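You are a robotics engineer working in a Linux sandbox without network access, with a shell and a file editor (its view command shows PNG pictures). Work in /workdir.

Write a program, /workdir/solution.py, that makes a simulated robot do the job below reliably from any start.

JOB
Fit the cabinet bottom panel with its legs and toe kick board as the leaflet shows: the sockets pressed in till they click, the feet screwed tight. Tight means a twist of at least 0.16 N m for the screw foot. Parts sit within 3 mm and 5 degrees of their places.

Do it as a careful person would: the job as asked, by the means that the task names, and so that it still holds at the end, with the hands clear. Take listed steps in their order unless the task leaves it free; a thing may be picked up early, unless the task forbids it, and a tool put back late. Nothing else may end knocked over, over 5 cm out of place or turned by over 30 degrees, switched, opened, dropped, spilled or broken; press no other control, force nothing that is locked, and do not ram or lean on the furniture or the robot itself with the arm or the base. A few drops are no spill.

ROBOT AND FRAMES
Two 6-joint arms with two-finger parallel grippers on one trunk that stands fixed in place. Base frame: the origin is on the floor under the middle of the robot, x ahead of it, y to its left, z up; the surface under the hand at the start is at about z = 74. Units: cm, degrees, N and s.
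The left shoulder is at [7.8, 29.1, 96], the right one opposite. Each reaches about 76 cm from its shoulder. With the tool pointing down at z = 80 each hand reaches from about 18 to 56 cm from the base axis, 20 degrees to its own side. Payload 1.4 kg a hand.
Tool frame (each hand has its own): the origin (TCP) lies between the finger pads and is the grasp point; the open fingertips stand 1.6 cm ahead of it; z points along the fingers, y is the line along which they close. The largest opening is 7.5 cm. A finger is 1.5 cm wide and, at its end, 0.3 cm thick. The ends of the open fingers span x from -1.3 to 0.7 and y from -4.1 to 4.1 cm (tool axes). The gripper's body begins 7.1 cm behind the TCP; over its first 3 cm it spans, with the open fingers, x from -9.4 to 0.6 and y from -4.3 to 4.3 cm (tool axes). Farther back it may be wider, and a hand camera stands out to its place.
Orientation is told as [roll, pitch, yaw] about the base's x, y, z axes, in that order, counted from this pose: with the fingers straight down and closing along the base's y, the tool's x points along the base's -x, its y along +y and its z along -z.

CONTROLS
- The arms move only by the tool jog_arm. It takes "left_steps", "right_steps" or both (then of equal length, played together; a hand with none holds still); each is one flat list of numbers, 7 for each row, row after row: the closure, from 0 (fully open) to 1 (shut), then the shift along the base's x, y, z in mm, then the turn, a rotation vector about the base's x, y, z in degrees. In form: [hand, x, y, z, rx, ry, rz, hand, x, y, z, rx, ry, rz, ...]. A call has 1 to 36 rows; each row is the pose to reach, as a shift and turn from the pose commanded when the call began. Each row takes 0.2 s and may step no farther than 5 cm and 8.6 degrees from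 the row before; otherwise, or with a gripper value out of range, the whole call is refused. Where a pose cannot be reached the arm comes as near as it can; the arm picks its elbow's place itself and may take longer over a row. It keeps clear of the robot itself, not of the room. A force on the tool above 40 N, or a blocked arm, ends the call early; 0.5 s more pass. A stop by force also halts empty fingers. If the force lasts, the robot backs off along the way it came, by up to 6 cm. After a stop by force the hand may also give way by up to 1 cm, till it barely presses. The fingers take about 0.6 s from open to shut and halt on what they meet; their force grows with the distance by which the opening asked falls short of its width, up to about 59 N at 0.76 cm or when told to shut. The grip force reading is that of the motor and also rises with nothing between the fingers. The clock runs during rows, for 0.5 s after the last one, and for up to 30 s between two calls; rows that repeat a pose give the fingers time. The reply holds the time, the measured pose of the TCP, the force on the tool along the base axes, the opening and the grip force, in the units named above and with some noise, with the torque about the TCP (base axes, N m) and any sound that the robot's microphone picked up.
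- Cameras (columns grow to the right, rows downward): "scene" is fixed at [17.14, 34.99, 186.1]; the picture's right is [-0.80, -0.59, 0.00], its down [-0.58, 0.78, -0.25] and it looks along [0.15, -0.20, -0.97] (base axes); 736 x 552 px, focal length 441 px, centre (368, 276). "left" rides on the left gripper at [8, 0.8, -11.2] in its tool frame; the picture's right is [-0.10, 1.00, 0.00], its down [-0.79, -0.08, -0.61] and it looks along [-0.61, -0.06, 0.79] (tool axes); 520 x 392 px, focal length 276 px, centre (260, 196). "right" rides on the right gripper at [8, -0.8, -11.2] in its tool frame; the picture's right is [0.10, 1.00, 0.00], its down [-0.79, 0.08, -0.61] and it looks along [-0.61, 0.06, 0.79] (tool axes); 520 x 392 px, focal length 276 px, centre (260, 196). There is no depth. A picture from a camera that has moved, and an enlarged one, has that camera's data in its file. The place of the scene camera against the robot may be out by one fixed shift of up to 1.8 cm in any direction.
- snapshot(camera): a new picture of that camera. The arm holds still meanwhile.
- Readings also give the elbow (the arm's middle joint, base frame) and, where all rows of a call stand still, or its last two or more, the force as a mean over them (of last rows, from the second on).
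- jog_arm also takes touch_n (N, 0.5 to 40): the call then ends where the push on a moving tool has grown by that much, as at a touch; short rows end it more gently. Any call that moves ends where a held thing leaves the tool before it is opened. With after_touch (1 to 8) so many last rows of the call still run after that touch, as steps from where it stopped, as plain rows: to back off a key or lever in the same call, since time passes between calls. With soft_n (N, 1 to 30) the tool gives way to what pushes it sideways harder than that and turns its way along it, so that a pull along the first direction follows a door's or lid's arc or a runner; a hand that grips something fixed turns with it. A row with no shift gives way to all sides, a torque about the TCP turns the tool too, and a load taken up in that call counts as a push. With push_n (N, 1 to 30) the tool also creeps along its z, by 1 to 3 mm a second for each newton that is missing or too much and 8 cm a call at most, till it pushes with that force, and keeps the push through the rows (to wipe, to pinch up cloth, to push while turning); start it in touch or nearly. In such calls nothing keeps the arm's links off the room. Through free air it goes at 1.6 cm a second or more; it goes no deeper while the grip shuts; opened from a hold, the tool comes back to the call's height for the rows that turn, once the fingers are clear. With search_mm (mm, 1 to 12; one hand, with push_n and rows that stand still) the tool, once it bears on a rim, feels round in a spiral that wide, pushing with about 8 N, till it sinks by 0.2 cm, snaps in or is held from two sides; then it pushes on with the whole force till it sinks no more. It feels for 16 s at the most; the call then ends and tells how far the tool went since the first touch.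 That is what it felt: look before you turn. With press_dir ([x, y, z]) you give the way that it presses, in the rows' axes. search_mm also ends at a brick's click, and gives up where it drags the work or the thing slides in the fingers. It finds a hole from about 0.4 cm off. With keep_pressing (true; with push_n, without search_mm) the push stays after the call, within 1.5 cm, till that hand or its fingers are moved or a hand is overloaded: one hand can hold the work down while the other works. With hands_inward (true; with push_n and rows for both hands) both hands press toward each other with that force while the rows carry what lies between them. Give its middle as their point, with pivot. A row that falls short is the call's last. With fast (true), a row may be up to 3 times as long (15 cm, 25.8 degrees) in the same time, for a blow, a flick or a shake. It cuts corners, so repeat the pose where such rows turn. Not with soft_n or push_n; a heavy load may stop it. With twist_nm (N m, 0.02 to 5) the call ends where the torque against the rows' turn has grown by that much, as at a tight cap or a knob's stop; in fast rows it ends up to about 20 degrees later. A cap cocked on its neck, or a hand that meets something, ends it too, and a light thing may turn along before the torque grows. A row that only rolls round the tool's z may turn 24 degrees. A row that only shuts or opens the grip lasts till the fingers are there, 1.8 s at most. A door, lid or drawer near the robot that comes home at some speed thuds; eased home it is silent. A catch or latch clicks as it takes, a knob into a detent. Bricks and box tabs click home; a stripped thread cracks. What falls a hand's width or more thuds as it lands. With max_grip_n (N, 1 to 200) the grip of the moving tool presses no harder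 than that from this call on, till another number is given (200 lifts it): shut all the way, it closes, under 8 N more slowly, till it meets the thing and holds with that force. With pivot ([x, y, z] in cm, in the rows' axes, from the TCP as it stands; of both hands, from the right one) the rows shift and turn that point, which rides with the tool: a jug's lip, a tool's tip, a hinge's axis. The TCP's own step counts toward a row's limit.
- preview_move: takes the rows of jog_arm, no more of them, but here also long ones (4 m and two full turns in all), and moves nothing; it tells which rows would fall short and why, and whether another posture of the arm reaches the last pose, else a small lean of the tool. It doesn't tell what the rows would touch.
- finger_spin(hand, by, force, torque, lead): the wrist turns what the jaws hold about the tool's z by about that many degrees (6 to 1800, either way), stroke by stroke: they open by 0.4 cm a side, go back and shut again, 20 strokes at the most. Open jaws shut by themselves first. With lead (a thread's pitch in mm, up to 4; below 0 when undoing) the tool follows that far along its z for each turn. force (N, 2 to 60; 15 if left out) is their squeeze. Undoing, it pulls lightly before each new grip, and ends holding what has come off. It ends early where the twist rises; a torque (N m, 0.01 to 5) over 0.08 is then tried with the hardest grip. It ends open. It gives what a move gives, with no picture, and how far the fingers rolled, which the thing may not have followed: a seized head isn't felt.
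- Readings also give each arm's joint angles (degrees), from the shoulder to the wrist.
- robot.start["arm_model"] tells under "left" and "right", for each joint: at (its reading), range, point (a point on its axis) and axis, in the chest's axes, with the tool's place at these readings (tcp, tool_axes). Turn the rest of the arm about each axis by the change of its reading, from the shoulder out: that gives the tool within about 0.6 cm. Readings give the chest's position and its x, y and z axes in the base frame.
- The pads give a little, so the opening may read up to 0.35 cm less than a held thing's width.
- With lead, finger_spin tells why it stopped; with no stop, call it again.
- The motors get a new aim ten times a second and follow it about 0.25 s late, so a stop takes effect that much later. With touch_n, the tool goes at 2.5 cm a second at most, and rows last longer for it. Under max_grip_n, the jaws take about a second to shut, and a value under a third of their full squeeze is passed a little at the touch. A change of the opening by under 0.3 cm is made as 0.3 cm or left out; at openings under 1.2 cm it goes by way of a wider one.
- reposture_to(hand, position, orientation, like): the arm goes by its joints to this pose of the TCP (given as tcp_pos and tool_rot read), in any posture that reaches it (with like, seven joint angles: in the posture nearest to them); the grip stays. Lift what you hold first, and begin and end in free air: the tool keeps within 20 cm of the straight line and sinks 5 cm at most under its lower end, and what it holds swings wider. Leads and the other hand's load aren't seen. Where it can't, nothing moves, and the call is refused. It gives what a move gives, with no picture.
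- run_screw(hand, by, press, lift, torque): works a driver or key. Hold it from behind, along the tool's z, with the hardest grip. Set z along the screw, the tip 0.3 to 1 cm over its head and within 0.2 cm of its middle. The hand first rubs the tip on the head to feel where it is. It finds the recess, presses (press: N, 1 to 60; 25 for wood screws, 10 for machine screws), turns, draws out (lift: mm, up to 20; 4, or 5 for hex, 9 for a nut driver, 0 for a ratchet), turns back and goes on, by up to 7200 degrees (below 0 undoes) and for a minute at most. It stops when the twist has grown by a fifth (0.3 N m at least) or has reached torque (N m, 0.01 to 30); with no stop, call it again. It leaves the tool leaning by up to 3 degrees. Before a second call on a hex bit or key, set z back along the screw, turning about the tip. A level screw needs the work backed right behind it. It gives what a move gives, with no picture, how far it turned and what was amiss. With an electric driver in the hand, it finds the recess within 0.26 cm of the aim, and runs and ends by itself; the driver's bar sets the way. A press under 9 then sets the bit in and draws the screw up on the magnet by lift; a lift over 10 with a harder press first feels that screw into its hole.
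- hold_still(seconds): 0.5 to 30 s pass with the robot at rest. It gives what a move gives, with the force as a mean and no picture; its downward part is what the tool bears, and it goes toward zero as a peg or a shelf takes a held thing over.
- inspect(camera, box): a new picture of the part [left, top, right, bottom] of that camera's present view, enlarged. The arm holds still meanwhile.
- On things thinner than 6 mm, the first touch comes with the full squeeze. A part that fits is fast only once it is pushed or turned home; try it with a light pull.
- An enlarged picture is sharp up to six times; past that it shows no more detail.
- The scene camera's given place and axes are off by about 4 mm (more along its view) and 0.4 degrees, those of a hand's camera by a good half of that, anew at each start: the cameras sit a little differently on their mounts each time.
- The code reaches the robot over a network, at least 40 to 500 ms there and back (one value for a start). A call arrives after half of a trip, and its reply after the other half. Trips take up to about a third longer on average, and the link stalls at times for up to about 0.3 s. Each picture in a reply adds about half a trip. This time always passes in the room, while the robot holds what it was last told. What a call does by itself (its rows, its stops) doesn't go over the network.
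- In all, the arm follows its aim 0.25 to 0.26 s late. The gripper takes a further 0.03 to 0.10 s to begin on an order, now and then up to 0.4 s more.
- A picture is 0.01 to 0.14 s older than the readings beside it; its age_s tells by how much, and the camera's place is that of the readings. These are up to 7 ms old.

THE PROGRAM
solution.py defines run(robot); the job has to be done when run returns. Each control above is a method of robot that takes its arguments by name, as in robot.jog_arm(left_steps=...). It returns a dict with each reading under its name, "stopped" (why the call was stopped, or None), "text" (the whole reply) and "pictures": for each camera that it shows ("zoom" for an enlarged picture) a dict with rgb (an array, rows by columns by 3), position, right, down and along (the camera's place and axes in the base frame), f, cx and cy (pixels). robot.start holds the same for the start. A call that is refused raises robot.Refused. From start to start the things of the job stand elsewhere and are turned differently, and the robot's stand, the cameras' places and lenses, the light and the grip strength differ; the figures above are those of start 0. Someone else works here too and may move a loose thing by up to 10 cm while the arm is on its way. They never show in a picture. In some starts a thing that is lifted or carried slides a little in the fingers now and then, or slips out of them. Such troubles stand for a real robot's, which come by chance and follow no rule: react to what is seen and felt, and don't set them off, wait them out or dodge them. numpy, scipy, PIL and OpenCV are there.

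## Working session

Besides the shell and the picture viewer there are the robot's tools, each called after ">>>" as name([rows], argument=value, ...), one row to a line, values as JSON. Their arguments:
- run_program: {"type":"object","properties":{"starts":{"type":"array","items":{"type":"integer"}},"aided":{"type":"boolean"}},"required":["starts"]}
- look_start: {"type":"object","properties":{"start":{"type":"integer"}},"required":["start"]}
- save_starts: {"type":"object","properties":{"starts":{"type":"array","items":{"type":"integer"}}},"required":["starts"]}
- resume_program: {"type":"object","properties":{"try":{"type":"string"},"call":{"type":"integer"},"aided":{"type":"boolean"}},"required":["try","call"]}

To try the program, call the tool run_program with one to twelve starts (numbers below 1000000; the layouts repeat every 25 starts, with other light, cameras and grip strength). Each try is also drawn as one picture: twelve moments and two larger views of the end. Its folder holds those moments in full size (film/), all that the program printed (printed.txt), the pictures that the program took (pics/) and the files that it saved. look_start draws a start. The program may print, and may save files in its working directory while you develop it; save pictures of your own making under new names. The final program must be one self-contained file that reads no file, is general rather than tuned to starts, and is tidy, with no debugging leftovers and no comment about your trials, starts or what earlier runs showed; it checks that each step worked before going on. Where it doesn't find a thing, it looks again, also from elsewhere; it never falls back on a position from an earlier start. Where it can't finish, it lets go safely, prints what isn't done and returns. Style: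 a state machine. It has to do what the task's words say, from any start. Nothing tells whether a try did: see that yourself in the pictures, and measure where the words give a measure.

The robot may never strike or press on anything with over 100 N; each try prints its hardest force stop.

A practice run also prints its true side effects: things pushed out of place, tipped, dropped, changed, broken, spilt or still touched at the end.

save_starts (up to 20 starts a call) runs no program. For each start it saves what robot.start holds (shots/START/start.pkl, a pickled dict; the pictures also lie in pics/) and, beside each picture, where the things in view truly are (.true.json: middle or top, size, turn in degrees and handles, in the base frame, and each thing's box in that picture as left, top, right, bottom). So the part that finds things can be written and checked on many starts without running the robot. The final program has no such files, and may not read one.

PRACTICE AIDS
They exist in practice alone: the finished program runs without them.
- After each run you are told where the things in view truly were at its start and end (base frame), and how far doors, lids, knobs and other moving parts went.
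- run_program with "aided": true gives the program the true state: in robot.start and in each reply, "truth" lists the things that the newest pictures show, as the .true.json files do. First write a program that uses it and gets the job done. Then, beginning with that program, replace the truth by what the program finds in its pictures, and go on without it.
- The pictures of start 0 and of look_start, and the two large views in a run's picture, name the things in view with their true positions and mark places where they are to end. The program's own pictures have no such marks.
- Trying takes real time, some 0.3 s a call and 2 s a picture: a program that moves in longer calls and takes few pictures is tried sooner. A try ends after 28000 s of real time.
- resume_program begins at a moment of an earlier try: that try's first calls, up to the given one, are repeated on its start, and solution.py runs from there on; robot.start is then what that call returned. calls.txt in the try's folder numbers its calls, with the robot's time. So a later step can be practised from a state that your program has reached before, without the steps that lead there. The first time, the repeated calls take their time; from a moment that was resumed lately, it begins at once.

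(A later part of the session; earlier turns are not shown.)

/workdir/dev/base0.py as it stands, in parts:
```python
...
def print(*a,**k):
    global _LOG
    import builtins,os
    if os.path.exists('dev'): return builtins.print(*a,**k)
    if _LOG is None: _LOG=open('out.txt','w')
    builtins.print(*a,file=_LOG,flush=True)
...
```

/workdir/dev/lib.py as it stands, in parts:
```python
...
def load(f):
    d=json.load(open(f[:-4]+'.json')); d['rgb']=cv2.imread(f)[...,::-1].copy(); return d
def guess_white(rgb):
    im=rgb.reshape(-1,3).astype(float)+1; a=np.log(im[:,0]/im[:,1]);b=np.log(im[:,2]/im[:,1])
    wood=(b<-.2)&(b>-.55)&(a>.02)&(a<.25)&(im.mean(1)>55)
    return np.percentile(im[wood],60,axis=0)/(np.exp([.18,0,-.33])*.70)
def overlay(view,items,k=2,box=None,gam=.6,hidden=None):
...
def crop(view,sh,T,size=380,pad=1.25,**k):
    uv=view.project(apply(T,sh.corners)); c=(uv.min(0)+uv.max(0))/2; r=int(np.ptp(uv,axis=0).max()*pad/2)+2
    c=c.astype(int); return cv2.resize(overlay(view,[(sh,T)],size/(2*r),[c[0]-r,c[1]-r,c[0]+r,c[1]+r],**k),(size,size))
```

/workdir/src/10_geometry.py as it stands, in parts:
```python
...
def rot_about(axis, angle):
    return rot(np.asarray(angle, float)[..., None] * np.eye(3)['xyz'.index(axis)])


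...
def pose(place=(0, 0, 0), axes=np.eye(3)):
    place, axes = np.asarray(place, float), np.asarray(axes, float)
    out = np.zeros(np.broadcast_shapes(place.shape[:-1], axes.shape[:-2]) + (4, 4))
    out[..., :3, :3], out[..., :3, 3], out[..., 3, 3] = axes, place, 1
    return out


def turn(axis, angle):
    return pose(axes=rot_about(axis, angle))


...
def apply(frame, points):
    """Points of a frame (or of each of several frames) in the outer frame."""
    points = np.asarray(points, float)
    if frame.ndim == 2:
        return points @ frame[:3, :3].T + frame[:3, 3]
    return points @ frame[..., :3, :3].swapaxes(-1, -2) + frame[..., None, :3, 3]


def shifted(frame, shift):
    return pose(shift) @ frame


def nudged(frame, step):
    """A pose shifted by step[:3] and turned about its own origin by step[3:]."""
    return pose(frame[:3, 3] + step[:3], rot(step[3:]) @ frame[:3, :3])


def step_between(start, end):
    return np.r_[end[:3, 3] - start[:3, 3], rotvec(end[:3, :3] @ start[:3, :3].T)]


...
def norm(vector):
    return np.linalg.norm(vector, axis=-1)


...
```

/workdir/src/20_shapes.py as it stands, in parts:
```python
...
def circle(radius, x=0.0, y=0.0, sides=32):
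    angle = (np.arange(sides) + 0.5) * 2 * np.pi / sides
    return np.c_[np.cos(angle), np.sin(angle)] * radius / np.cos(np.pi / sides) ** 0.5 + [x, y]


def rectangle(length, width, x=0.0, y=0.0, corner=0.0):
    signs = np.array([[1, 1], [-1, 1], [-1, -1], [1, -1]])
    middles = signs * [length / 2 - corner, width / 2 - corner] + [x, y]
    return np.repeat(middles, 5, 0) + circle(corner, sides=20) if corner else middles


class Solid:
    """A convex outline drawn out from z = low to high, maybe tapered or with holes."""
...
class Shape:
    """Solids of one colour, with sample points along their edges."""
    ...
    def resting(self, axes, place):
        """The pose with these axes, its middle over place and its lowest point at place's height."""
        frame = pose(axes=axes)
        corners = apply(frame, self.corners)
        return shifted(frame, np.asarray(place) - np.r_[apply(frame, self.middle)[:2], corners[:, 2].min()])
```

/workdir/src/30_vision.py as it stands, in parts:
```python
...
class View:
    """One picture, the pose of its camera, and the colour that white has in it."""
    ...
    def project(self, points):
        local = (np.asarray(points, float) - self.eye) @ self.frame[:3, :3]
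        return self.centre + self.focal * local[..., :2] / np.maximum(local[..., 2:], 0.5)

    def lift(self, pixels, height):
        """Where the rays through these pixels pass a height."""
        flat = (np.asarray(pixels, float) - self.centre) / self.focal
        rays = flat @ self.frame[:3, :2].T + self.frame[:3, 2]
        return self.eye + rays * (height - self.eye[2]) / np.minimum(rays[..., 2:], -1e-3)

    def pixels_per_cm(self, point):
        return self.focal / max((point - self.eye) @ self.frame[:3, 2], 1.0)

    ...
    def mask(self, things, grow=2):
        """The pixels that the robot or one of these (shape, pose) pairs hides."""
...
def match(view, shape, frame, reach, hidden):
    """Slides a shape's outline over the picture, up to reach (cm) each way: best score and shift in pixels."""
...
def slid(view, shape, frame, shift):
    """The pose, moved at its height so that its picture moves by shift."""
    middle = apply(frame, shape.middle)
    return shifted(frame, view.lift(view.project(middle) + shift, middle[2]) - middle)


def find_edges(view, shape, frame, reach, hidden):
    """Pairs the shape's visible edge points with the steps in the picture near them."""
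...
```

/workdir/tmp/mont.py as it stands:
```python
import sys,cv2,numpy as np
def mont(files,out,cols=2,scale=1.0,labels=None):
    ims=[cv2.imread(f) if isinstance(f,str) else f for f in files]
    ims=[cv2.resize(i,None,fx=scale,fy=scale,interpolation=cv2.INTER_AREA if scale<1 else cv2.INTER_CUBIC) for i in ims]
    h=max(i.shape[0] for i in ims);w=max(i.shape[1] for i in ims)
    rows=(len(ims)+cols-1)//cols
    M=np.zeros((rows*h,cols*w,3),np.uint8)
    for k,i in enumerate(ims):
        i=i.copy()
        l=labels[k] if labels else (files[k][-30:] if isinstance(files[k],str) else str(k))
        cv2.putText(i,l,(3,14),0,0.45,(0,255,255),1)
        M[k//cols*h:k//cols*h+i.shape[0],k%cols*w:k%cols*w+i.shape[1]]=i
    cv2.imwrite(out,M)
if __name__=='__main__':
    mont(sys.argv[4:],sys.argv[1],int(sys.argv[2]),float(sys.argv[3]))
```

View /workdir/tmp/m1.png

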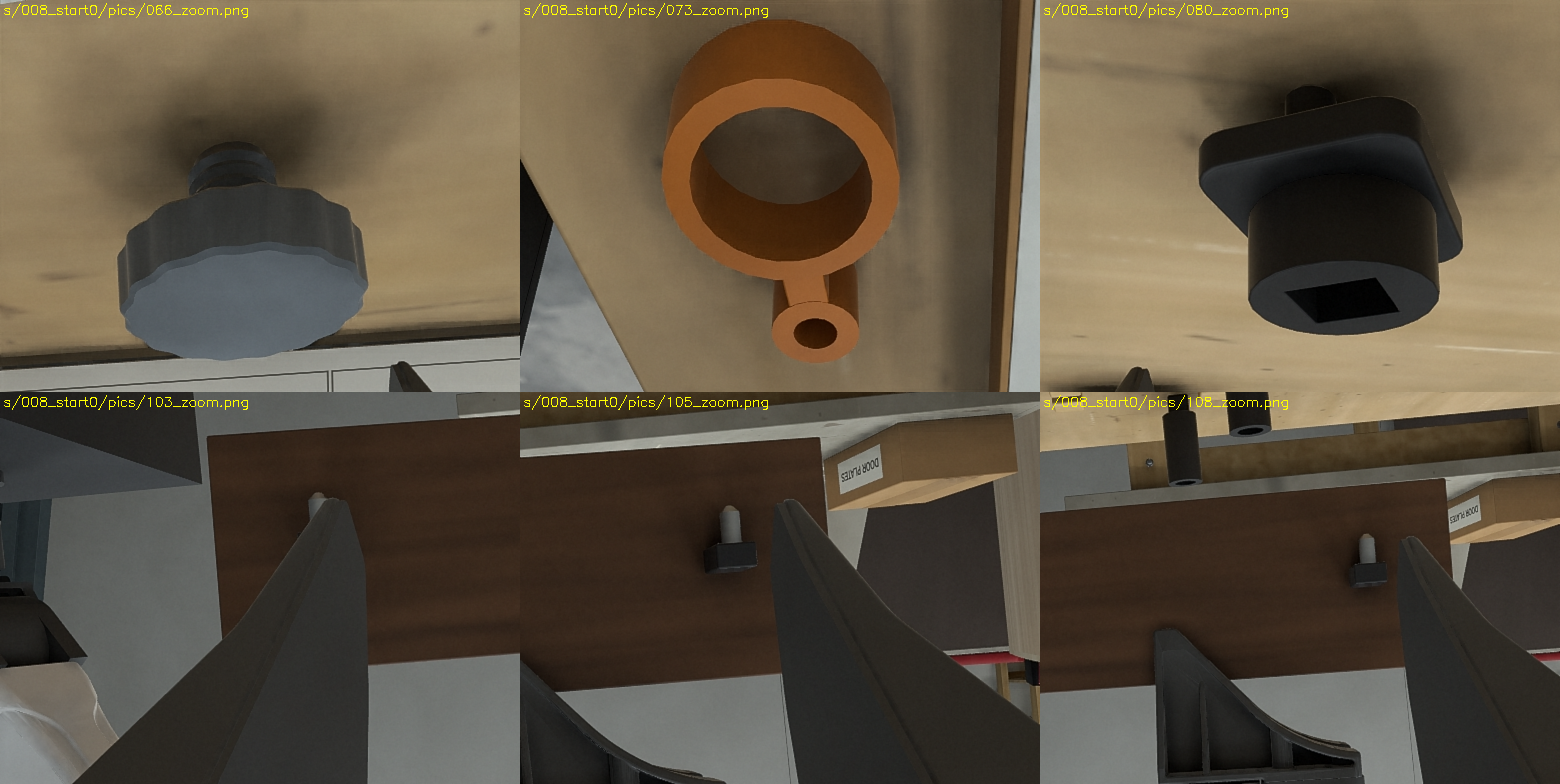

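```bash
cd /workdir && cat > dev/dims.py <<'EOF'
exec(open('dev/lib.py').read())
def socket(peg=.5,pl0=1.0,pl1=1.8,cor=.8,boss=2.0,sq=1.95):
    return Shape('black',[Solid(rectangle(5.6,4.4,corner=cor),pl0,pl1),Solid(circle(boss),pl1,3.6,holes=[Solid(rectangle(sq,sq),1.9,3.6)])]+[Solid(circle(peg,x,sides=16),0,pl0) for x in(-1.8,1.8)])
def leg(sq=1.8,ln=1.6,bore=.92):
    return Shape('black',[Solid(rectangle(sq,sq),0,ln),Solid(circle(1.5),ln,7.6,holes=[Solid(circle(bore),5,7.6)])])
def clip(ri=1.58,eo=.9,ei=.47,ex=3.5,web=.8):
    return Shape('orange',[Solid(circle(2),0,1.6,holes=[Solid(circle(ri),0,1.6)]),Solid(circle(eo,ex,sides=24),0,1.6,holes=[Solid(circle(ei,ex,sides=16),0,1.6)]),Solid(rectangle(ex-eo-1.9+.1,web,(ex-eo+.1+1.9)/2),0,1.6)])
def foot(st=.85,h=1.7,r=2.35):
    return Shape('grey',[Solid(circle(st,sides=16),0,h),Solid(circle(r),h,3.3)])
def dims(make,p0,data,sig=.3):
    data=[list(d) for d in data]; p=np.array(p0,float)
    for d in data:
        v,T=d[:2]; sh=make(*p); T=slid(v,sh,T,match(v,sh,T,3,v.hidden)[1]); d[1]=fit(v,sh,T,[1,1,1,4,4,10],reach=.5).frame
    for it in range(8):
        sh=make(*p); A=[];y=[]
        for k,d in enumerate(data):
            v,T=d[:2]; r=fit(v,sh,T,[1,1,1,4,4,10],reach=.15); T=d[1]=r.frame
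            P,found,n,w,ol,_=find_edges(v,sh,T,max(3,round(.12*v.pixels_per_cm(T[:3,3]))),v.hidden)
            idx=[np.argmin(norm(sh.points-q)) for q in P]
            res=lambda s,T:((v.project(apply(T,s))-found)*n).sum(1)
            r0=res(P,T); J=np.zeros((len(P),len(p)+6*len(data)))
            for j in range(len(p)):
                s2=make(*(p+1e-4*np.eye(len(p))[j]))
                if len(s2.points)==len(sh.points): J[:,j]=(res(s2.points[idx],T)-r0)/1e-4
            for j in range(6): J[:,len(p)+6*k+j]=(res(P,nudged(T,1e-4*np.eye(6)[j]))-r0)/1e-4
            ww=np.sqrt(w/(1+(r0/1.)**2)); A.append(J*ww[:,None]);y.append(-r0*ww)
        A=np.concatenate(A);y=np.concatenate(y); pr=np.diag([1/sig]*len(p)+[1,1,1,.3,.3,.1]*len(data))
        x=np.linalg.lstsq(np.r_[A,pr],np.r_[y,np.zeros(len(pr))],rcond=None)[0]; p+=x[:len(p)]
    print(make.__name__,dict(zip(make.__code__.co_varnames,p.round(3))),np.sqrt(np.diag(np.linalg.inv(A.T@A+pr@pr)))[:len(p)].round(3),r.support,r.score)
    return [crop(d[0],make(*p),d[1]) for d in data]
def V(f):
    p=load(glob.glob(f'runs/{f}_*.png')[0]); return View(p,guess_white(p['rgb']))
if __name__=='__main__':
    ims=[]
    ims+=dims(socket,[.5,1,1.8,.8,2,1.95],[(V('008_start0/pics/080'),pose([39.5,54.9,74],rot_about('z',-149))),(V('007_start0/pics/045'),pose([39.5,54.9,74],rot_about('z',-149)))])
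    ims+=dims(clip,[1.58,.9,.47,3.5,.8],[(V('008_start0/pics/073'),clip().resting(rot_about('z',0),[25,14.8,74])@pose([1.2,0,0])@turn('z',-90)@pose([-1.2,0,0]))]) if 0 else []
    v=V('008_start0/pics/073'); sh=clip(); best=max(((match(v,sh,T,4,v.hidden)[0],a,T) for a in range(0,360,10) for T in [sh.resting(rot_about('z',a),np.r_[v.lift([260,196],74.8)[:2],74])]),key=lambda x:x[0]); print(best[:2])
    ims+=dims(clip,[1.58,.9,.47,3.5,.8],[(v,best[2])])
    v=V('008_start0/pics/066'); ims+=dims(foot,[.85,1.7,2.35],[(v,pose([57.4,13.9,74]))])
    v=V('007_start0/pics/015'); sh=leg(); best=max(((match(v,sh,T,4,v.hidden)[0],a,T) for a in range(0,360,10) for b in (0,30,60) for T in [sh.resting(rot_about('z',a)@rot_about('x',90)@rot_about('z',b),[61.2,-25.3,74])]),key=lambda x:x[0]); print(best[:2])
    ims+=dims(leg,[1.8,1.6,.92],[(v,best[2])])
    mont(ims,'tmp/m1.png',3,1)
EOF
python dev/dims.py
```

```text
socket {'peg': np.float64(0.481), 'pl0': np.float64(1.032), 'pl1': np.float64(1.761), 'cor': np.float64(0.804), 'boss': np.float64(1.953), 'sq': np.float64(1.901)} [0.03 0.01 0.01 0.02 0.01 0.01] 0.9387755102040817 0.9345511794090271
(0.7119089365005493, 270)
clip {'ri': np.float64(1.543), 'eo': np.float64(0.904), 'ei': np.float64(0.452), 'ex': np.float64(3.505), 'web': np.float64(0.774)} [0.   0.01 0.01 0.01 0.01] 0.9461538461538461 0.9298620223999023
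foot {'st': np.float64(0.973), 'h': np.float64(1.858), 'r': np.float64(2.502)} [0.02 0.02 0.02] 0.5483870967741935 0.8266829252243042
(0.8987938165664673, 80)
leg {'sq': np.float64(1.838), 'ln': np.float64(1.566), 'bore': np.float64(0.92)} [0.02 0.03 0.3 ] 0.819047619047619 0.9094774127006531
```

View /workdir/tmp/m1.png

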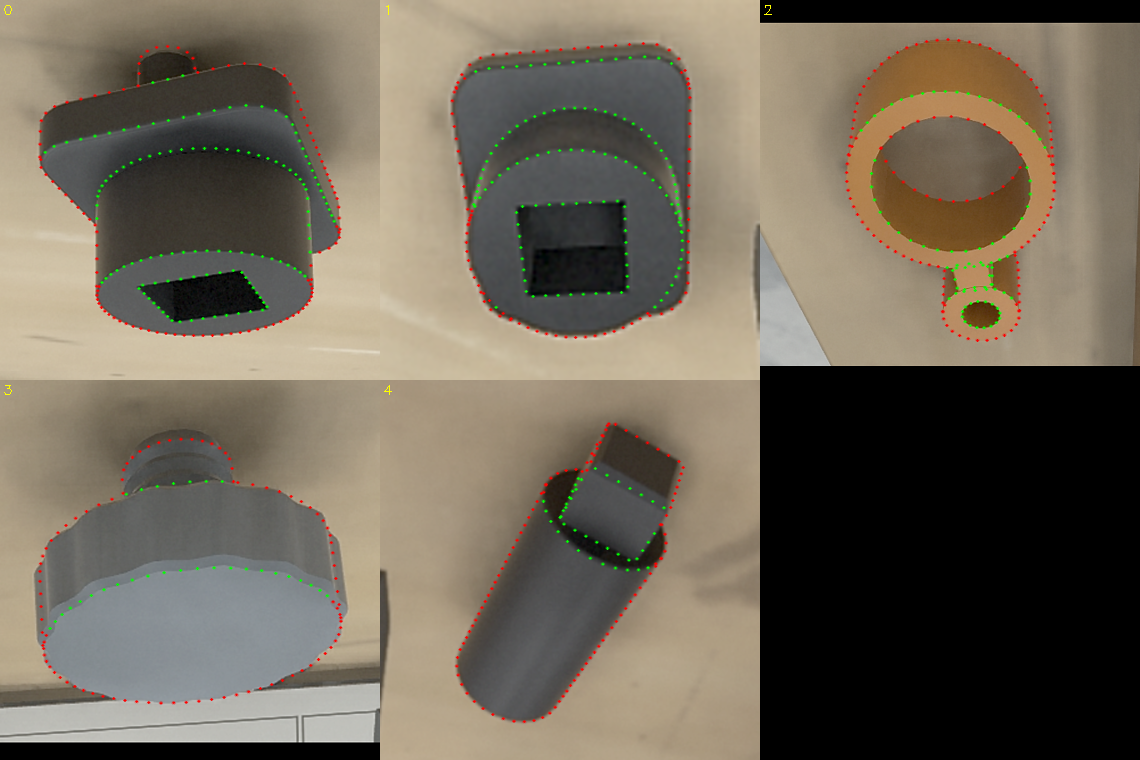

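```bash
cd /workdir && cat > dev/dims2.py <<'EOF'
exec(open('dev/dims.py').read().split("if __name__")[0])
def foot(st=.85,h=1.8,ch=.2,rt=2.15,top=3.3):
    return Shape('grey',[Solid(circle(st,sides=16),0,h),Solid(circle(2.35),h,top-ch),Solid(circle(2.35),top-ch,top,circle(rt))])
ims=[]
v=V('008_start0/pics/066'); v2=V('007_start0/pics/023'); sh=foot()
best=max(((match(v2,sh,T,4,v2.hidden)[0],a,T) for a in range(0,360,10) for T in [sh.resting(rot_about('z',a)@rot_about('x',52),[22.8,-8.8,74])]),key=lambda x:x[0]); print(best[:2])
ims+=dims(foot,[.85,1.8,.2,2.15,3.3],[(v,pose([57.4,13.9,74])),(v2,best[2])])
def board(py=1.9,b0=4.6,b1=5.6,bw=1.6,bd=2.1,p0=2.8):
    return Shape('brown',[Solid(rectangle(30,1.2),0,9.6)]+[s for x in(-10.5,10.5) for s in(Solid(rectangle(bw,bd,x,.6+bd/2),b0,b1),Solid(circle(.4,x,py,12),p0,b0))],.5)
sh=board()
for f,T in [('008_start0/pics/108',None),('008_start0/pics/105',None),('008_start0/pics/103',None)]:
    v=V(f); print(v.eye,v.frame[:3,2])
v=V('008_start0/pics/107'); im=overlay(v,[],1.5); ims.append(im[:570,:760][::2,::2])
for f in ['087','090','095','099']: ims.append(cv2.resize(overlay(V('008_start0/pics/'+f),[],1),(380,286)))
mont(ims,'tmp/m1.png',4,1)
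EOF
python dev/dims2.py; grep -n "" runs/008_start0/out.txt | tail -8 | cut -c1-170
```

```text
(0.7749251127243042, 260)
foot {'st': np.float64(0.888), 'h': np.float64(1.735), 'ch': np.float64(0.124), 'rt': np.float64(2.188), 'top': np.float64(3.115)} [0.01 0.02 0.03 0.05 0.03] 0.5612244897959183 0.7890855073928833
[41.61 31.68 97.29] [ 0.03 -1.   -0.04]
[41.62 31.68 97.29] [ 0.03 -1.   -0.04]
[41.62 31.68 97.29] [ 0.03 -1.   -0.04]
39:push2 53.3 [  0.7  -0.3 -45.5] [-0.17 -0.47  0.1 ] [-1.5, 0.4, 5.5] None None []
40:up 54.6 [ -1.4   0.8 -40.4] [0.26 0.44 0.02] [-3.4, 1.9, 0.4] None None []
41:push_n 57.4 [  1.7  -1.6 -46.7] [-0.26 -0.44 -0.02] [-3.2, 2.0, 15.8] [-2.71, 1.32, 9.84] None []
42:still 58.9 [  1.8  -1.4 -46.6] [-0.26 -0.44 -0.02] [-4.2, 1.1, 13.2] [-3.81, 1.34, 14.0] None []
43:side 60.8 [  2.3   0.4 -47.2] [-1.72 -0.13  0.11] [-0.8, -1.0, 15.9] None None []
44:77  t 98.2 p [41.94, -31.88, 82.89] [-0.1, 0.1, -0.2] F [-0.7, 0.8, 0.6] [-0.39, -0.04, 0.05] T [0.01, -0.06, 0.03] g 1.17 58.6 stop None {}
45:79  t 100.4 p [41.93, -31.86, 93.91] [-0.1, 0.7, -0.3] F [-2.0, 1.0, -4.2] None T [0.02, -0.09, 0.01] g 1.17 58.9 stop None {}
46:80  t 102.0 p [41.96, -31.86, 93.95] [-0.1, 0.5, -0.3] F [1.4, 0.1, -2.1] [1.17, -0.08, -2.44] T [0.0, 0.02, 0.01] g 1.17 59.2 stop None {}
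```

View /workdir/tmp/m1.png

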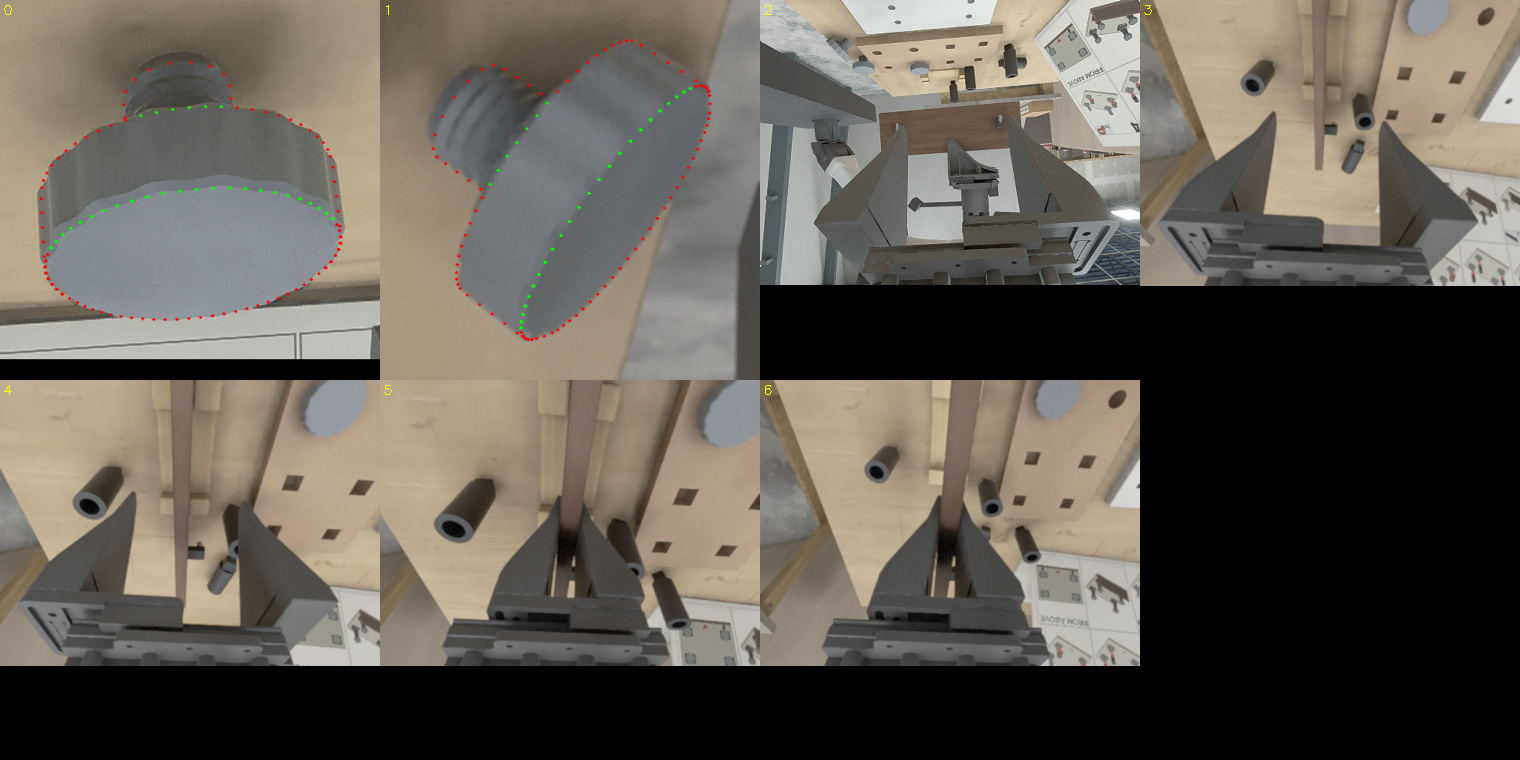

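```bash
cd /workdir && cat > dev/dims3.py <<'EOF'
exec(open('dev/dims.py').read().split("if __name__")[0])
sh=Shape('brown',[Solid(rectangle(30,1.2),0,9.6)],.5)
v=V('008_start0/pics/108'); v.white=V('008_start0/pics/107').white
log=pickle.load(open('runs/008_start0/log.pkl','rb'))
r=[l[3] for l in log if 'right_tcp_pos' in l[3]][-1]; print(r['right_tcp_pos'],r['right_tool_rot'])
# pose from three corners in the wide picture
w=V('008_start0/pics/107')
T=pose(np.array(r['right_tcp_pos'])+[0,0,-8.3])
T=shifted(T,[0,0,0]); 
best=None
for dz in np.arange(-4,4.1,1):
  for dx in np.arange(-4,4.1,1):
    s=match(w,sh,shifted(T,[dx,0,dz]),0,w.hidden)[0]
    if best is None or s>best[0]: best=(s,shifted(T,[dx,0,dz]))
T=fit(w,sh,best[1],[2,2,2,4,4,4],reach=1.5).frame; T=fit(v,sh,T,[1,.3,1,1,2,1],reach=.4).frame
def on(v,uv,y):
    ray=np.r_[(np.array(uv)-v.centre)/v.focal,1]; F=inv(T)@v.frame; d=F[:3,:3]@ray; return F[:3,3]+d*(y-F[1,3])/d[1]
v5=V('008_start0/pics/105')
for uv,y in [((326,142),1.9),((319,150),1.9),((334,150),1.9),((326,172),1.9),((315,172),2.7),((346,171),2.7),((346,192),2.7),((315,194),2.7)]: print(uv,on(v,uv,y))
ims=[overlay(w,[(sh,T)],1.4),overlay(v,[(sh,T)],1.4)]
# holders, from above
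for s,c,yaw in [(1,(45,-21.2),0),(6,(55.8,41.6),-2),(6,(53.5,-27),0)]:
    p=load(sorted(glob.glob(f'runs/006_start{s}/pics/*_scene.png'))[1]); sv=View(p)
    X,Y=np.meshgrid(np.arange(-18,18,.05),np.arange(12,-12,-.05)); P=apply(pose([*c,75.8],rot_about('z',yaw)),np.stack([X,Y,0*X],-1)); uv=(sv.project(P)-.5).astype('f4')
    im=cv2.remap(p['rgb'],uv[...,0],uv[...,1],cv2.INTER_CUBIC)[...,::-1].copy()
    for x in range(0,720,40):
        for y in range(0,480,40): cv2.circle(im,(x,y),1,(0,255,0) if (x,y)!=(360,240) else (0,0,255),-1)
    ims.append(im)
mont(ims,'tmp/m1.png',2,1)
EOF
python dev/dims3.py
```

```text
[41.89, -11.91, 97.04] [0.0, -1.1, 7.2]
(326, 142) [10.55  1.9   2.75]
(319, 150) [10.18  1.9   3.12]
(334, 150) [10.92  1.9   3.18]
(326, 172) [10.44  1.9   4.26]
(315, 172) [9.79 2.7  4.31]
(346, 171) [11.29  2.7   4.38]
(346, 192) [11.22  2.7   5.41]
(315, 194) [9.71 2.7  5.39]
```

View /workdir/tmp/m1.png

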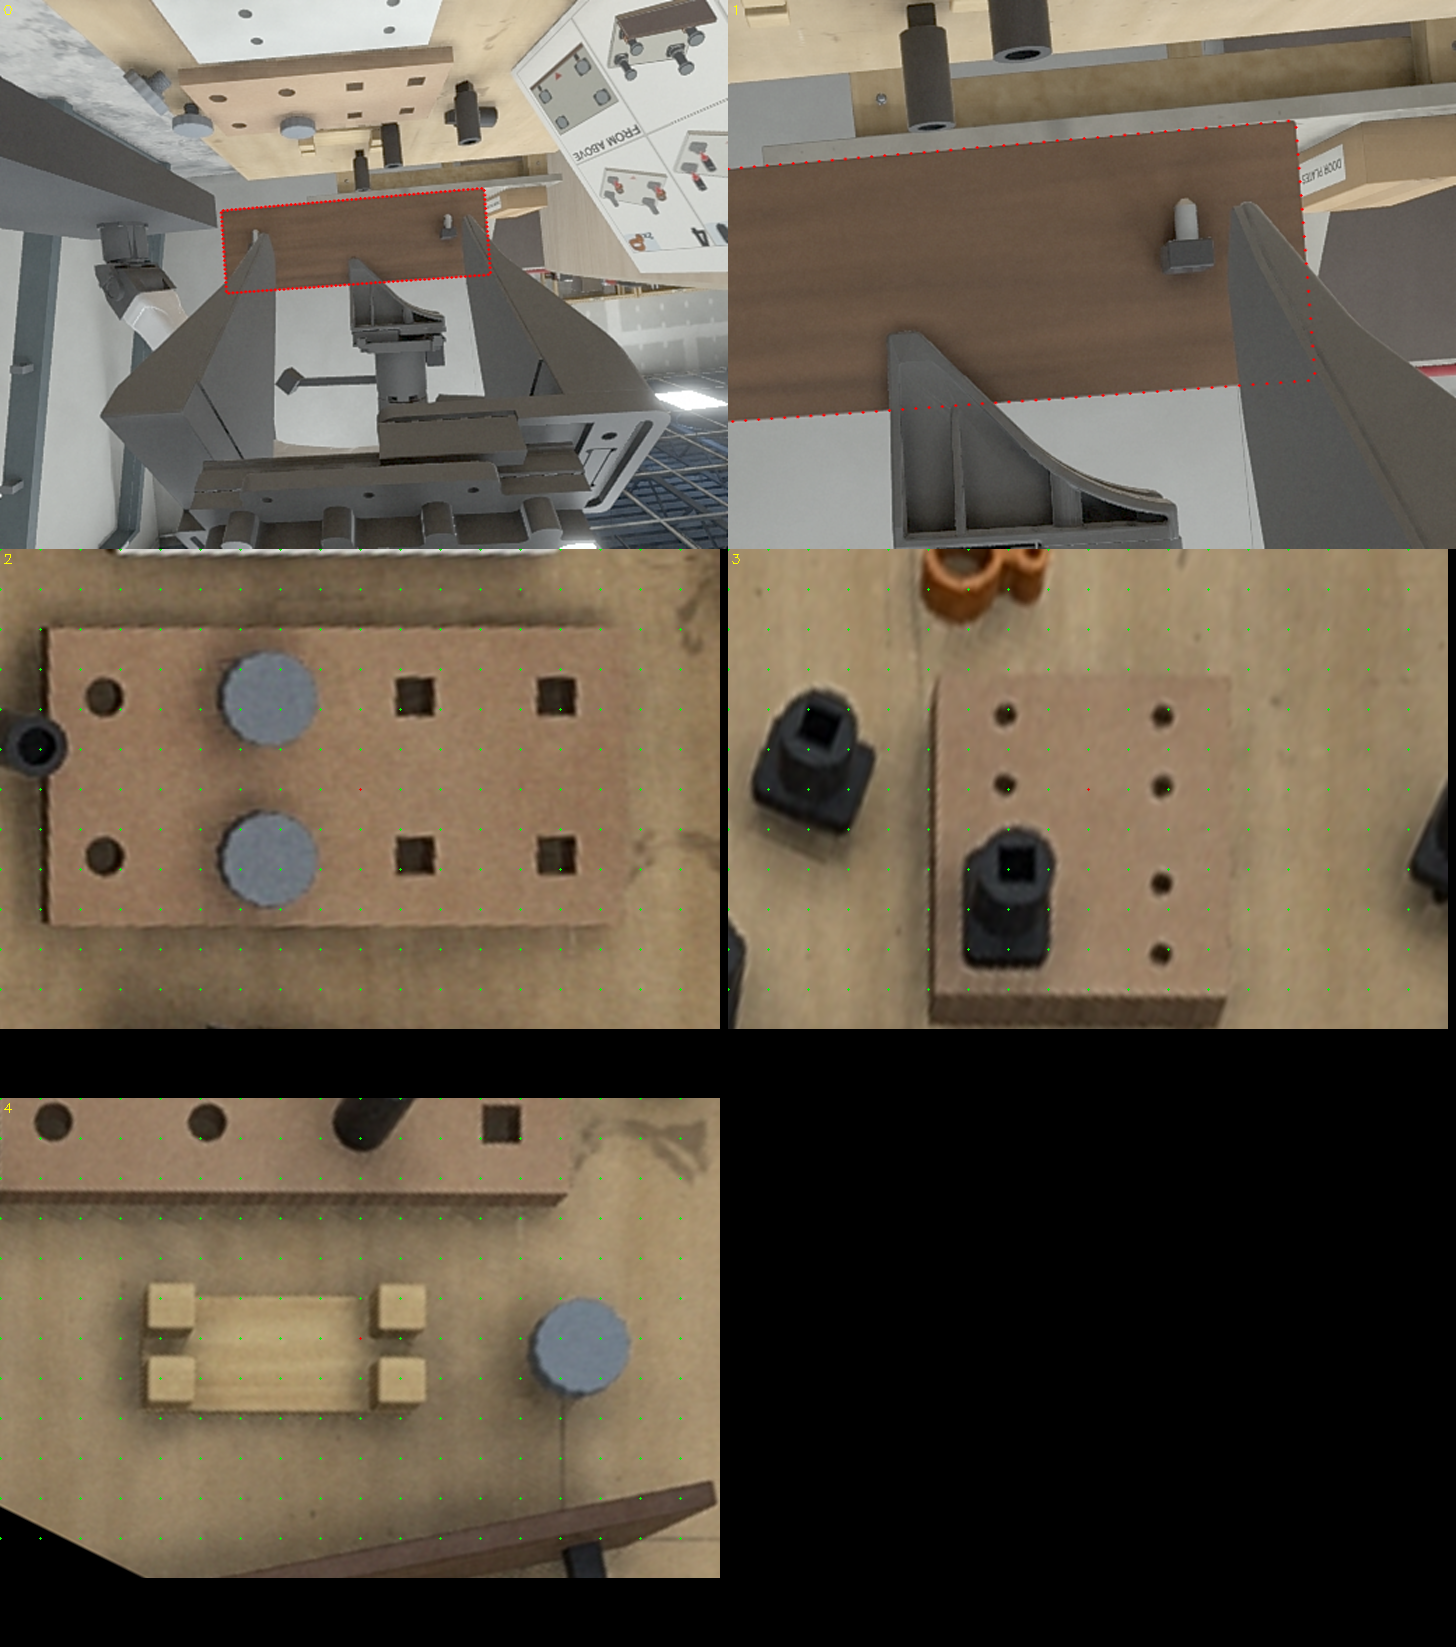

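```bash
cd /workdir && cat > src/25_parts.py <<'EOF'


FRONT_X, REAR_X, LEG_Y, PEG_X, EYE_X, PIN_Y = -4.8, 7.0, 10.5, 1.8, 3.5, 1.9
STATIONS = [(x, y) for x in (REAR_X, FRONT_X) for y in (LEG_Y, -LEG_Y)]

PANEL = Shape('white', [Solid(rectangle(22, 30), -0.01, 0, holes=[
    Solid(outline, -0.01, 0) for outline in [np.array([[-9.42, 0], [-6.85, -1.8], [-6.85, 1.8]])]
    + [circle(0.54, x, y + peg, 12) for x, y in STATIONS for peg in (-PEG_X, PEG_X)]])], 0.6)
SOCKET = Shape('black', [Solid(rectangle(5.6, 4.4, corner=0.8), 1.0, 1.8),
                         Solid(circle(1.95), 1.8, 3.6, holes=[Solid(rectangle(1.9, 1.9), 1.9, 3.6)])]
               + [Solid(circle(0.5, x, sides=16), 0.1, 1.0) for x in (-PEG_X, PEG_X)])
LEG = Shape('black', [Solid(rectangle(1.8, 1.8), 0, 1.6),
                      Solid(circle(1.5), 1.6, 7.6, holes=[Solid(circle(0.92, sides=24), 5.0, 7.6)])])
CLIP = Shape('orange', [Solid(circle(2.0), 0, 1.6, holes=[Solid(circle(1.55), 0, 1.6)]),
                        Solid(circle(0.9, EYE_X, sides=24), 0, 1.6, holes=[Solid(circle(0.45, EYE_X, sides=16), 0, 1.6)]),
                        Solid(rectangle(0.8, 0.8, 2.3), 0, 1.6)])
FOOT = Shape('grey', [Solid(circle(0.87, sides=16), 0, 1.85), Solid(circle(2.35), 1.85, 3.17),
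                      Solid(circle(2.35), 3.17, 3.3, circle(2.2))])
BOARD = Shape('brown', [Solid(rectangle(30, 1.2), 0, 9.6)], 0.6)


def fingertips(width):
    """The ends of both fingers in the tool frame."""
    return Shape('black', [Solid(rectangle(3.7, 0.95, -1.25, side * (width / 2 + 0.475)), -2.0, 1.6,
                                 rectangle(1.1, 0.3, 0.05, side * (width / 2 + 0.15))) for side in (1, -1)])


def gripper_body(width):
    """The roots of the fingers and the rails in the tool frame."""
    roots = [Solid(rectangle(10, 2.5, -4.4, side * (width / 2 + 1.25)), -5.1, -2.0,
                   rectangle(3.8, 1.0, -1.3, side * (width / 2 + 0.5))) for side in (1, -1)]
    return Shape('black', roots + [Solid(rectangle(10, width + 5, -4.4), -6.8, -5.1),
                                   Solid(rectangle(10, 8.8, -4.4), -11, -6.3)], 5)
EOF
cat > dev/fing.py <<'EOF'
exec(open('dev/lib.py').read())
def tipshape(w,x1=.6,xb=-3.1,xt=-.5,tb=.95,tt=.3):
    return Shape('black',[Solid(rectangle(x1-xb,tb,(x1+xb)/2,s*(w/2+tb/2)),-2,1.6,rectangle(x1-xt,tt,(x1+xt)/2,s*(w/2+tt/2))) for s in(1,-1)])
R0=np.diag([-1.,1,-1]); ims=[]; X=[]
for s in range(20):
    d=pickle.load(open(f'shots/{s}/start.pkl','rb'))
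    for h in('left','right'):
        p=d['pictures'][h]; v=View(p,guess_white(p['rgb'])); T=pose(d[h+'_tcp_pos'],Rotation.from_euler('xyz',d[h+'_tool_rot'],degrees=True).as_matrix()@R0)
        sh=fingertips(7.5); hid=v.mask([(gripper_body(7.5),T)],6)
        r=fit(v,sh,T,[.3,.3,.3,.5,.5,.5],hid,reach=.5,axes=T[:3,:3])
        D=inv(T)@r.frame
        if r.support>.6: X.append(step_between(np.eye(4),D)); print(s,h,X[-1],'%.2f %.2f'%(r.support,r.score))
        if r.support>.6 and len(ims)<4: ims.append(overlay(v,[(sh,r.frame)],3,[130,130,390,260],hidden=hid))
print(np.mean(X,0),np.std(X,0))
mont(ims,'tmp/m1.png',2,1)
EOF
python dev/fing.py
```

```text
0 left [-0.25 -0.02  0.13  0.19  0.33 -0.05] 0.97 0.71
0 right [ 0.16 -0.07 -0.56  0.17  0.08  0.05] 0.79 0.68
1 left [-0.01 -0.05 -0.09  0.06  0.09 -0.09] 0.89 0.69
1 right [-0.2  -0.1  -0.22 -0.16  0.33  0.08] 0.96 0.66
2 left [ 0.04  0.22 -0.04 -0.19  0.2   0.09] 0.68 0.58
2 right [ 0.01 -0.11 -0.37 -0.27  0.32  0.12] 1.00 0.71
3 left [ 0.14  0.09 -0.14  0.15  0.28 -0.02] 0.90 0.69
3 right [-0.02  0.01  0.02  0.01  0.13  0.11] 0.89 0.63
4 left [-0.09 -0.01  0.06 -0.07  0.32 -0.09] 0.94 0.70
4 right [ 0.41 -0.3  -0.77  0.03  0.18 -0.04] 0.92 0.63
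5 left [-0.21  0.24 -0.05 -0.09  0.37 -0.12] 0.97 0.68
5 right [ 0.21 -0.14 -0.44 -0.19  0.32 -0.04] 0.98 0.71
6 left [-0.04  0.17  0.14  0.11  0.3   0.24] 0.74 0.63
6 right [-0.27  0.06  0.17 -0.09  0.23  0.25] 0.95 0.73
7 left [ 0.18  0.02 -0.26  0.2   0.22 -0.09] 0.95 0.70
7 right [-0.22  0.04  0.28  0.16  0.14 -0.08] 0.88 0.68
8 left [ 0.01 -0.01  0.16 -0.12  0.22  0.11] 0.91 0.72
8 right [-0.4   0.13 -0.05 -0.    0.27  0.05] 0.97 0.67
9 left [ 0.12  0.04 -0.37 -0.07  0.28  0.16] 0.95 0.64
9 right [ 0.01  0.05 -0.22  0.24  0.29 -0.2 ] 0.93 0.69
10 left [-0.25 -0.18  0.19  0.28 -0.02 -0.13] 0.78 0.63
10 right [ 0.3  -0.12 -0.45  0.13  0.02  0.22] 0.78 0.70
11 left [ 0.11  0.18 -0.14 -0.2   0.29  0.08] 0.73 0.59
11 right [-0.01 -0.   -0.23 -0.17  0.39  0.05] 0.95 0.65
12 left [-0.23  0.1  -0.07  0.05  0.56 -0.1 ] 0.95 0.66
12 right [ 0.09  0.02 -0.18 -0.49  0.22 -0.03] 0.89 0.71
13 left [-0.02 -0.08  0.09 -0.19  0.15  0.1 ] 0.83 0.72
13 right [ 0.16  0.01 -0.34 -0.23  0.41 -0.02] 0.92 0.71
14 left [ 0.11 -0.1  -0.49 -0.04  0.12 -0.23] 0.93 0.61
14 right [ 0.15  0.03 -0.33  0.09  0.22 -0.05] 0.97 0.70
15 left [-0.01 -0.05  0.1  -0.25  0.13  0.04] 0.82 0.68
15 right [ 0.2   0.08  0.1  -0.16  0.03  0.07] 0.83 0.78
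16 left [-0.08  0.06  0.16 -0.03  0.15  0.15] 0.97 0.74
16 right [ 0.   -0.08 -0.17 -0.02  0.21  0.07] 0.95 0.68
17 left [ 0.41  0.13 -0.24 -0.31  0.03  0.03] 0.92 0.72
17 right [-0.06 -0.07  0.12  0.44 -0.13 -0.12] 0.62 0.76
18 left [-0.16 -0.22 -0.12  0.07  0.18 -0.03] 0.92 0.68
18 right [-0.21 -0.2  -0.22 -0.13  0.38 -0.05] 0.75 0.62
19 left [-0.07  0.14  0.18 -0.13  0.4  -0.08] 0.88 0.68
19 right [-0.01 -0.09 -0.1   0.04  0.3  -0.01] 0.94 0.65
[ 0.   -0.   -0.12 -0.03  0.22  0.01] [0.18 0.12 0.24 0.18 0.13 0.11]
```

View /workdir/tmp/m1.png

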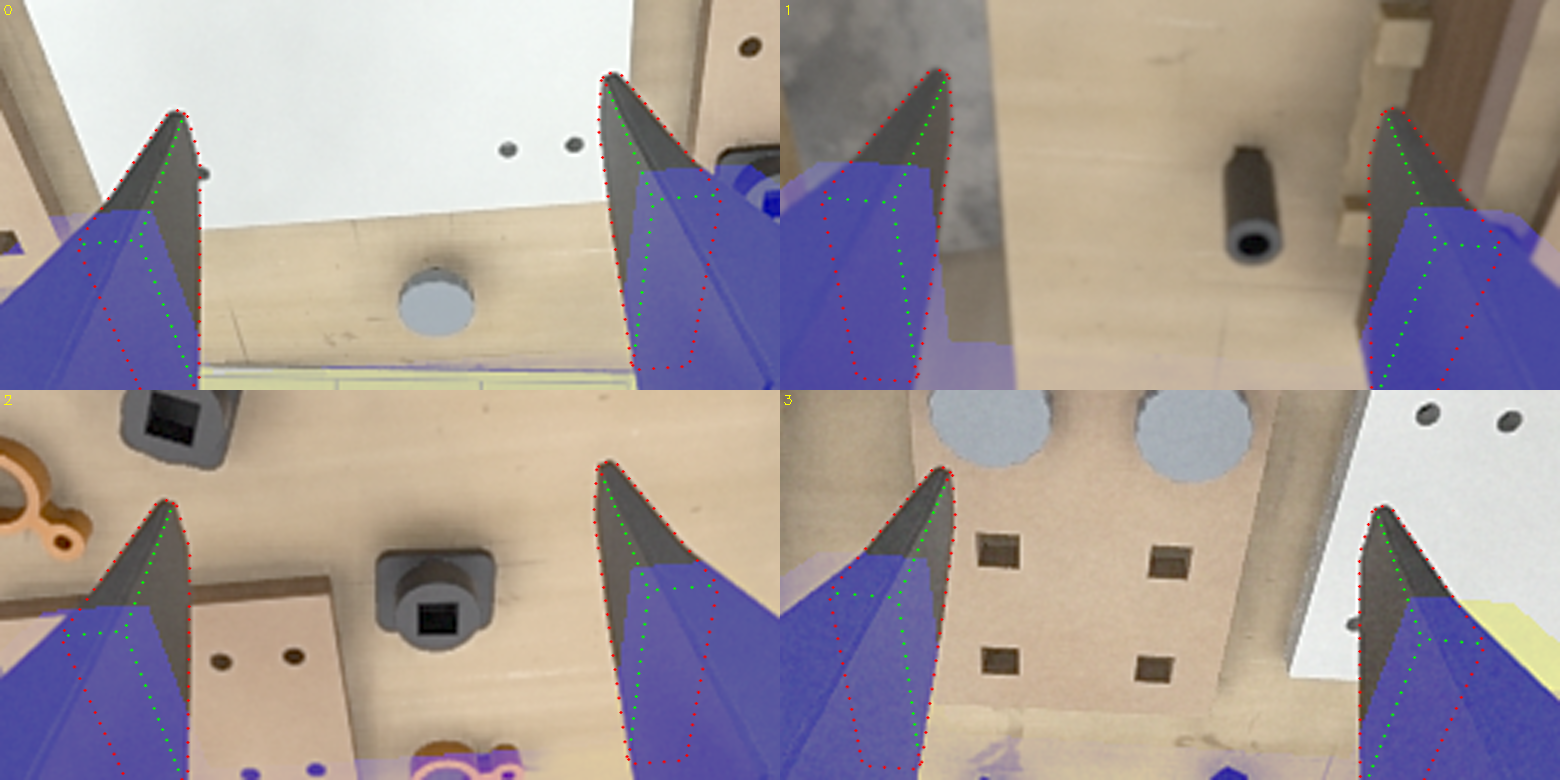

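```bash
cd /workdir && sed -i 's/side \* (width \/ 2 + 0.475)), -2.0, 1.6,/side * (width \/ 2 + 0.475)), -2.0, 1.5,/' src/25_parts.py && python - <<'EOF'
exec(open('dev/lib.py').read())
ims=[]
for s in (0,1,6):
    p=load(sorted(glob.glob(f'runs/006_start{s}/pics/*_scene.png'))[1]); v=View(p,guess_white(p['rgb']))
    box=Shape('black',[Solid(rectangle(22,76,2),88,89.3)],1.5)
    lf=Shape('white',[Solid(rectangle(.2,42),0,29.7)],1.5)
    c={0:(40,10),1:(45,5),6:(50,15)}[s]
    ims.append(overlay(v,[(box,np.eye(4)),(lf,pose([c[0]+25,c[1],74],rot_about('y',30)))],1))
p=load(glob.glob('runs/008_start0/pics/107_*.png')[0]); v=View(p,guess_white(p['rgb'])); ims.append(overlay(v,[(box,np.eye(4))],1.4))
mont(ims,'tmp/m1.png',2,1)
EOF
```

```text
(no output)
```

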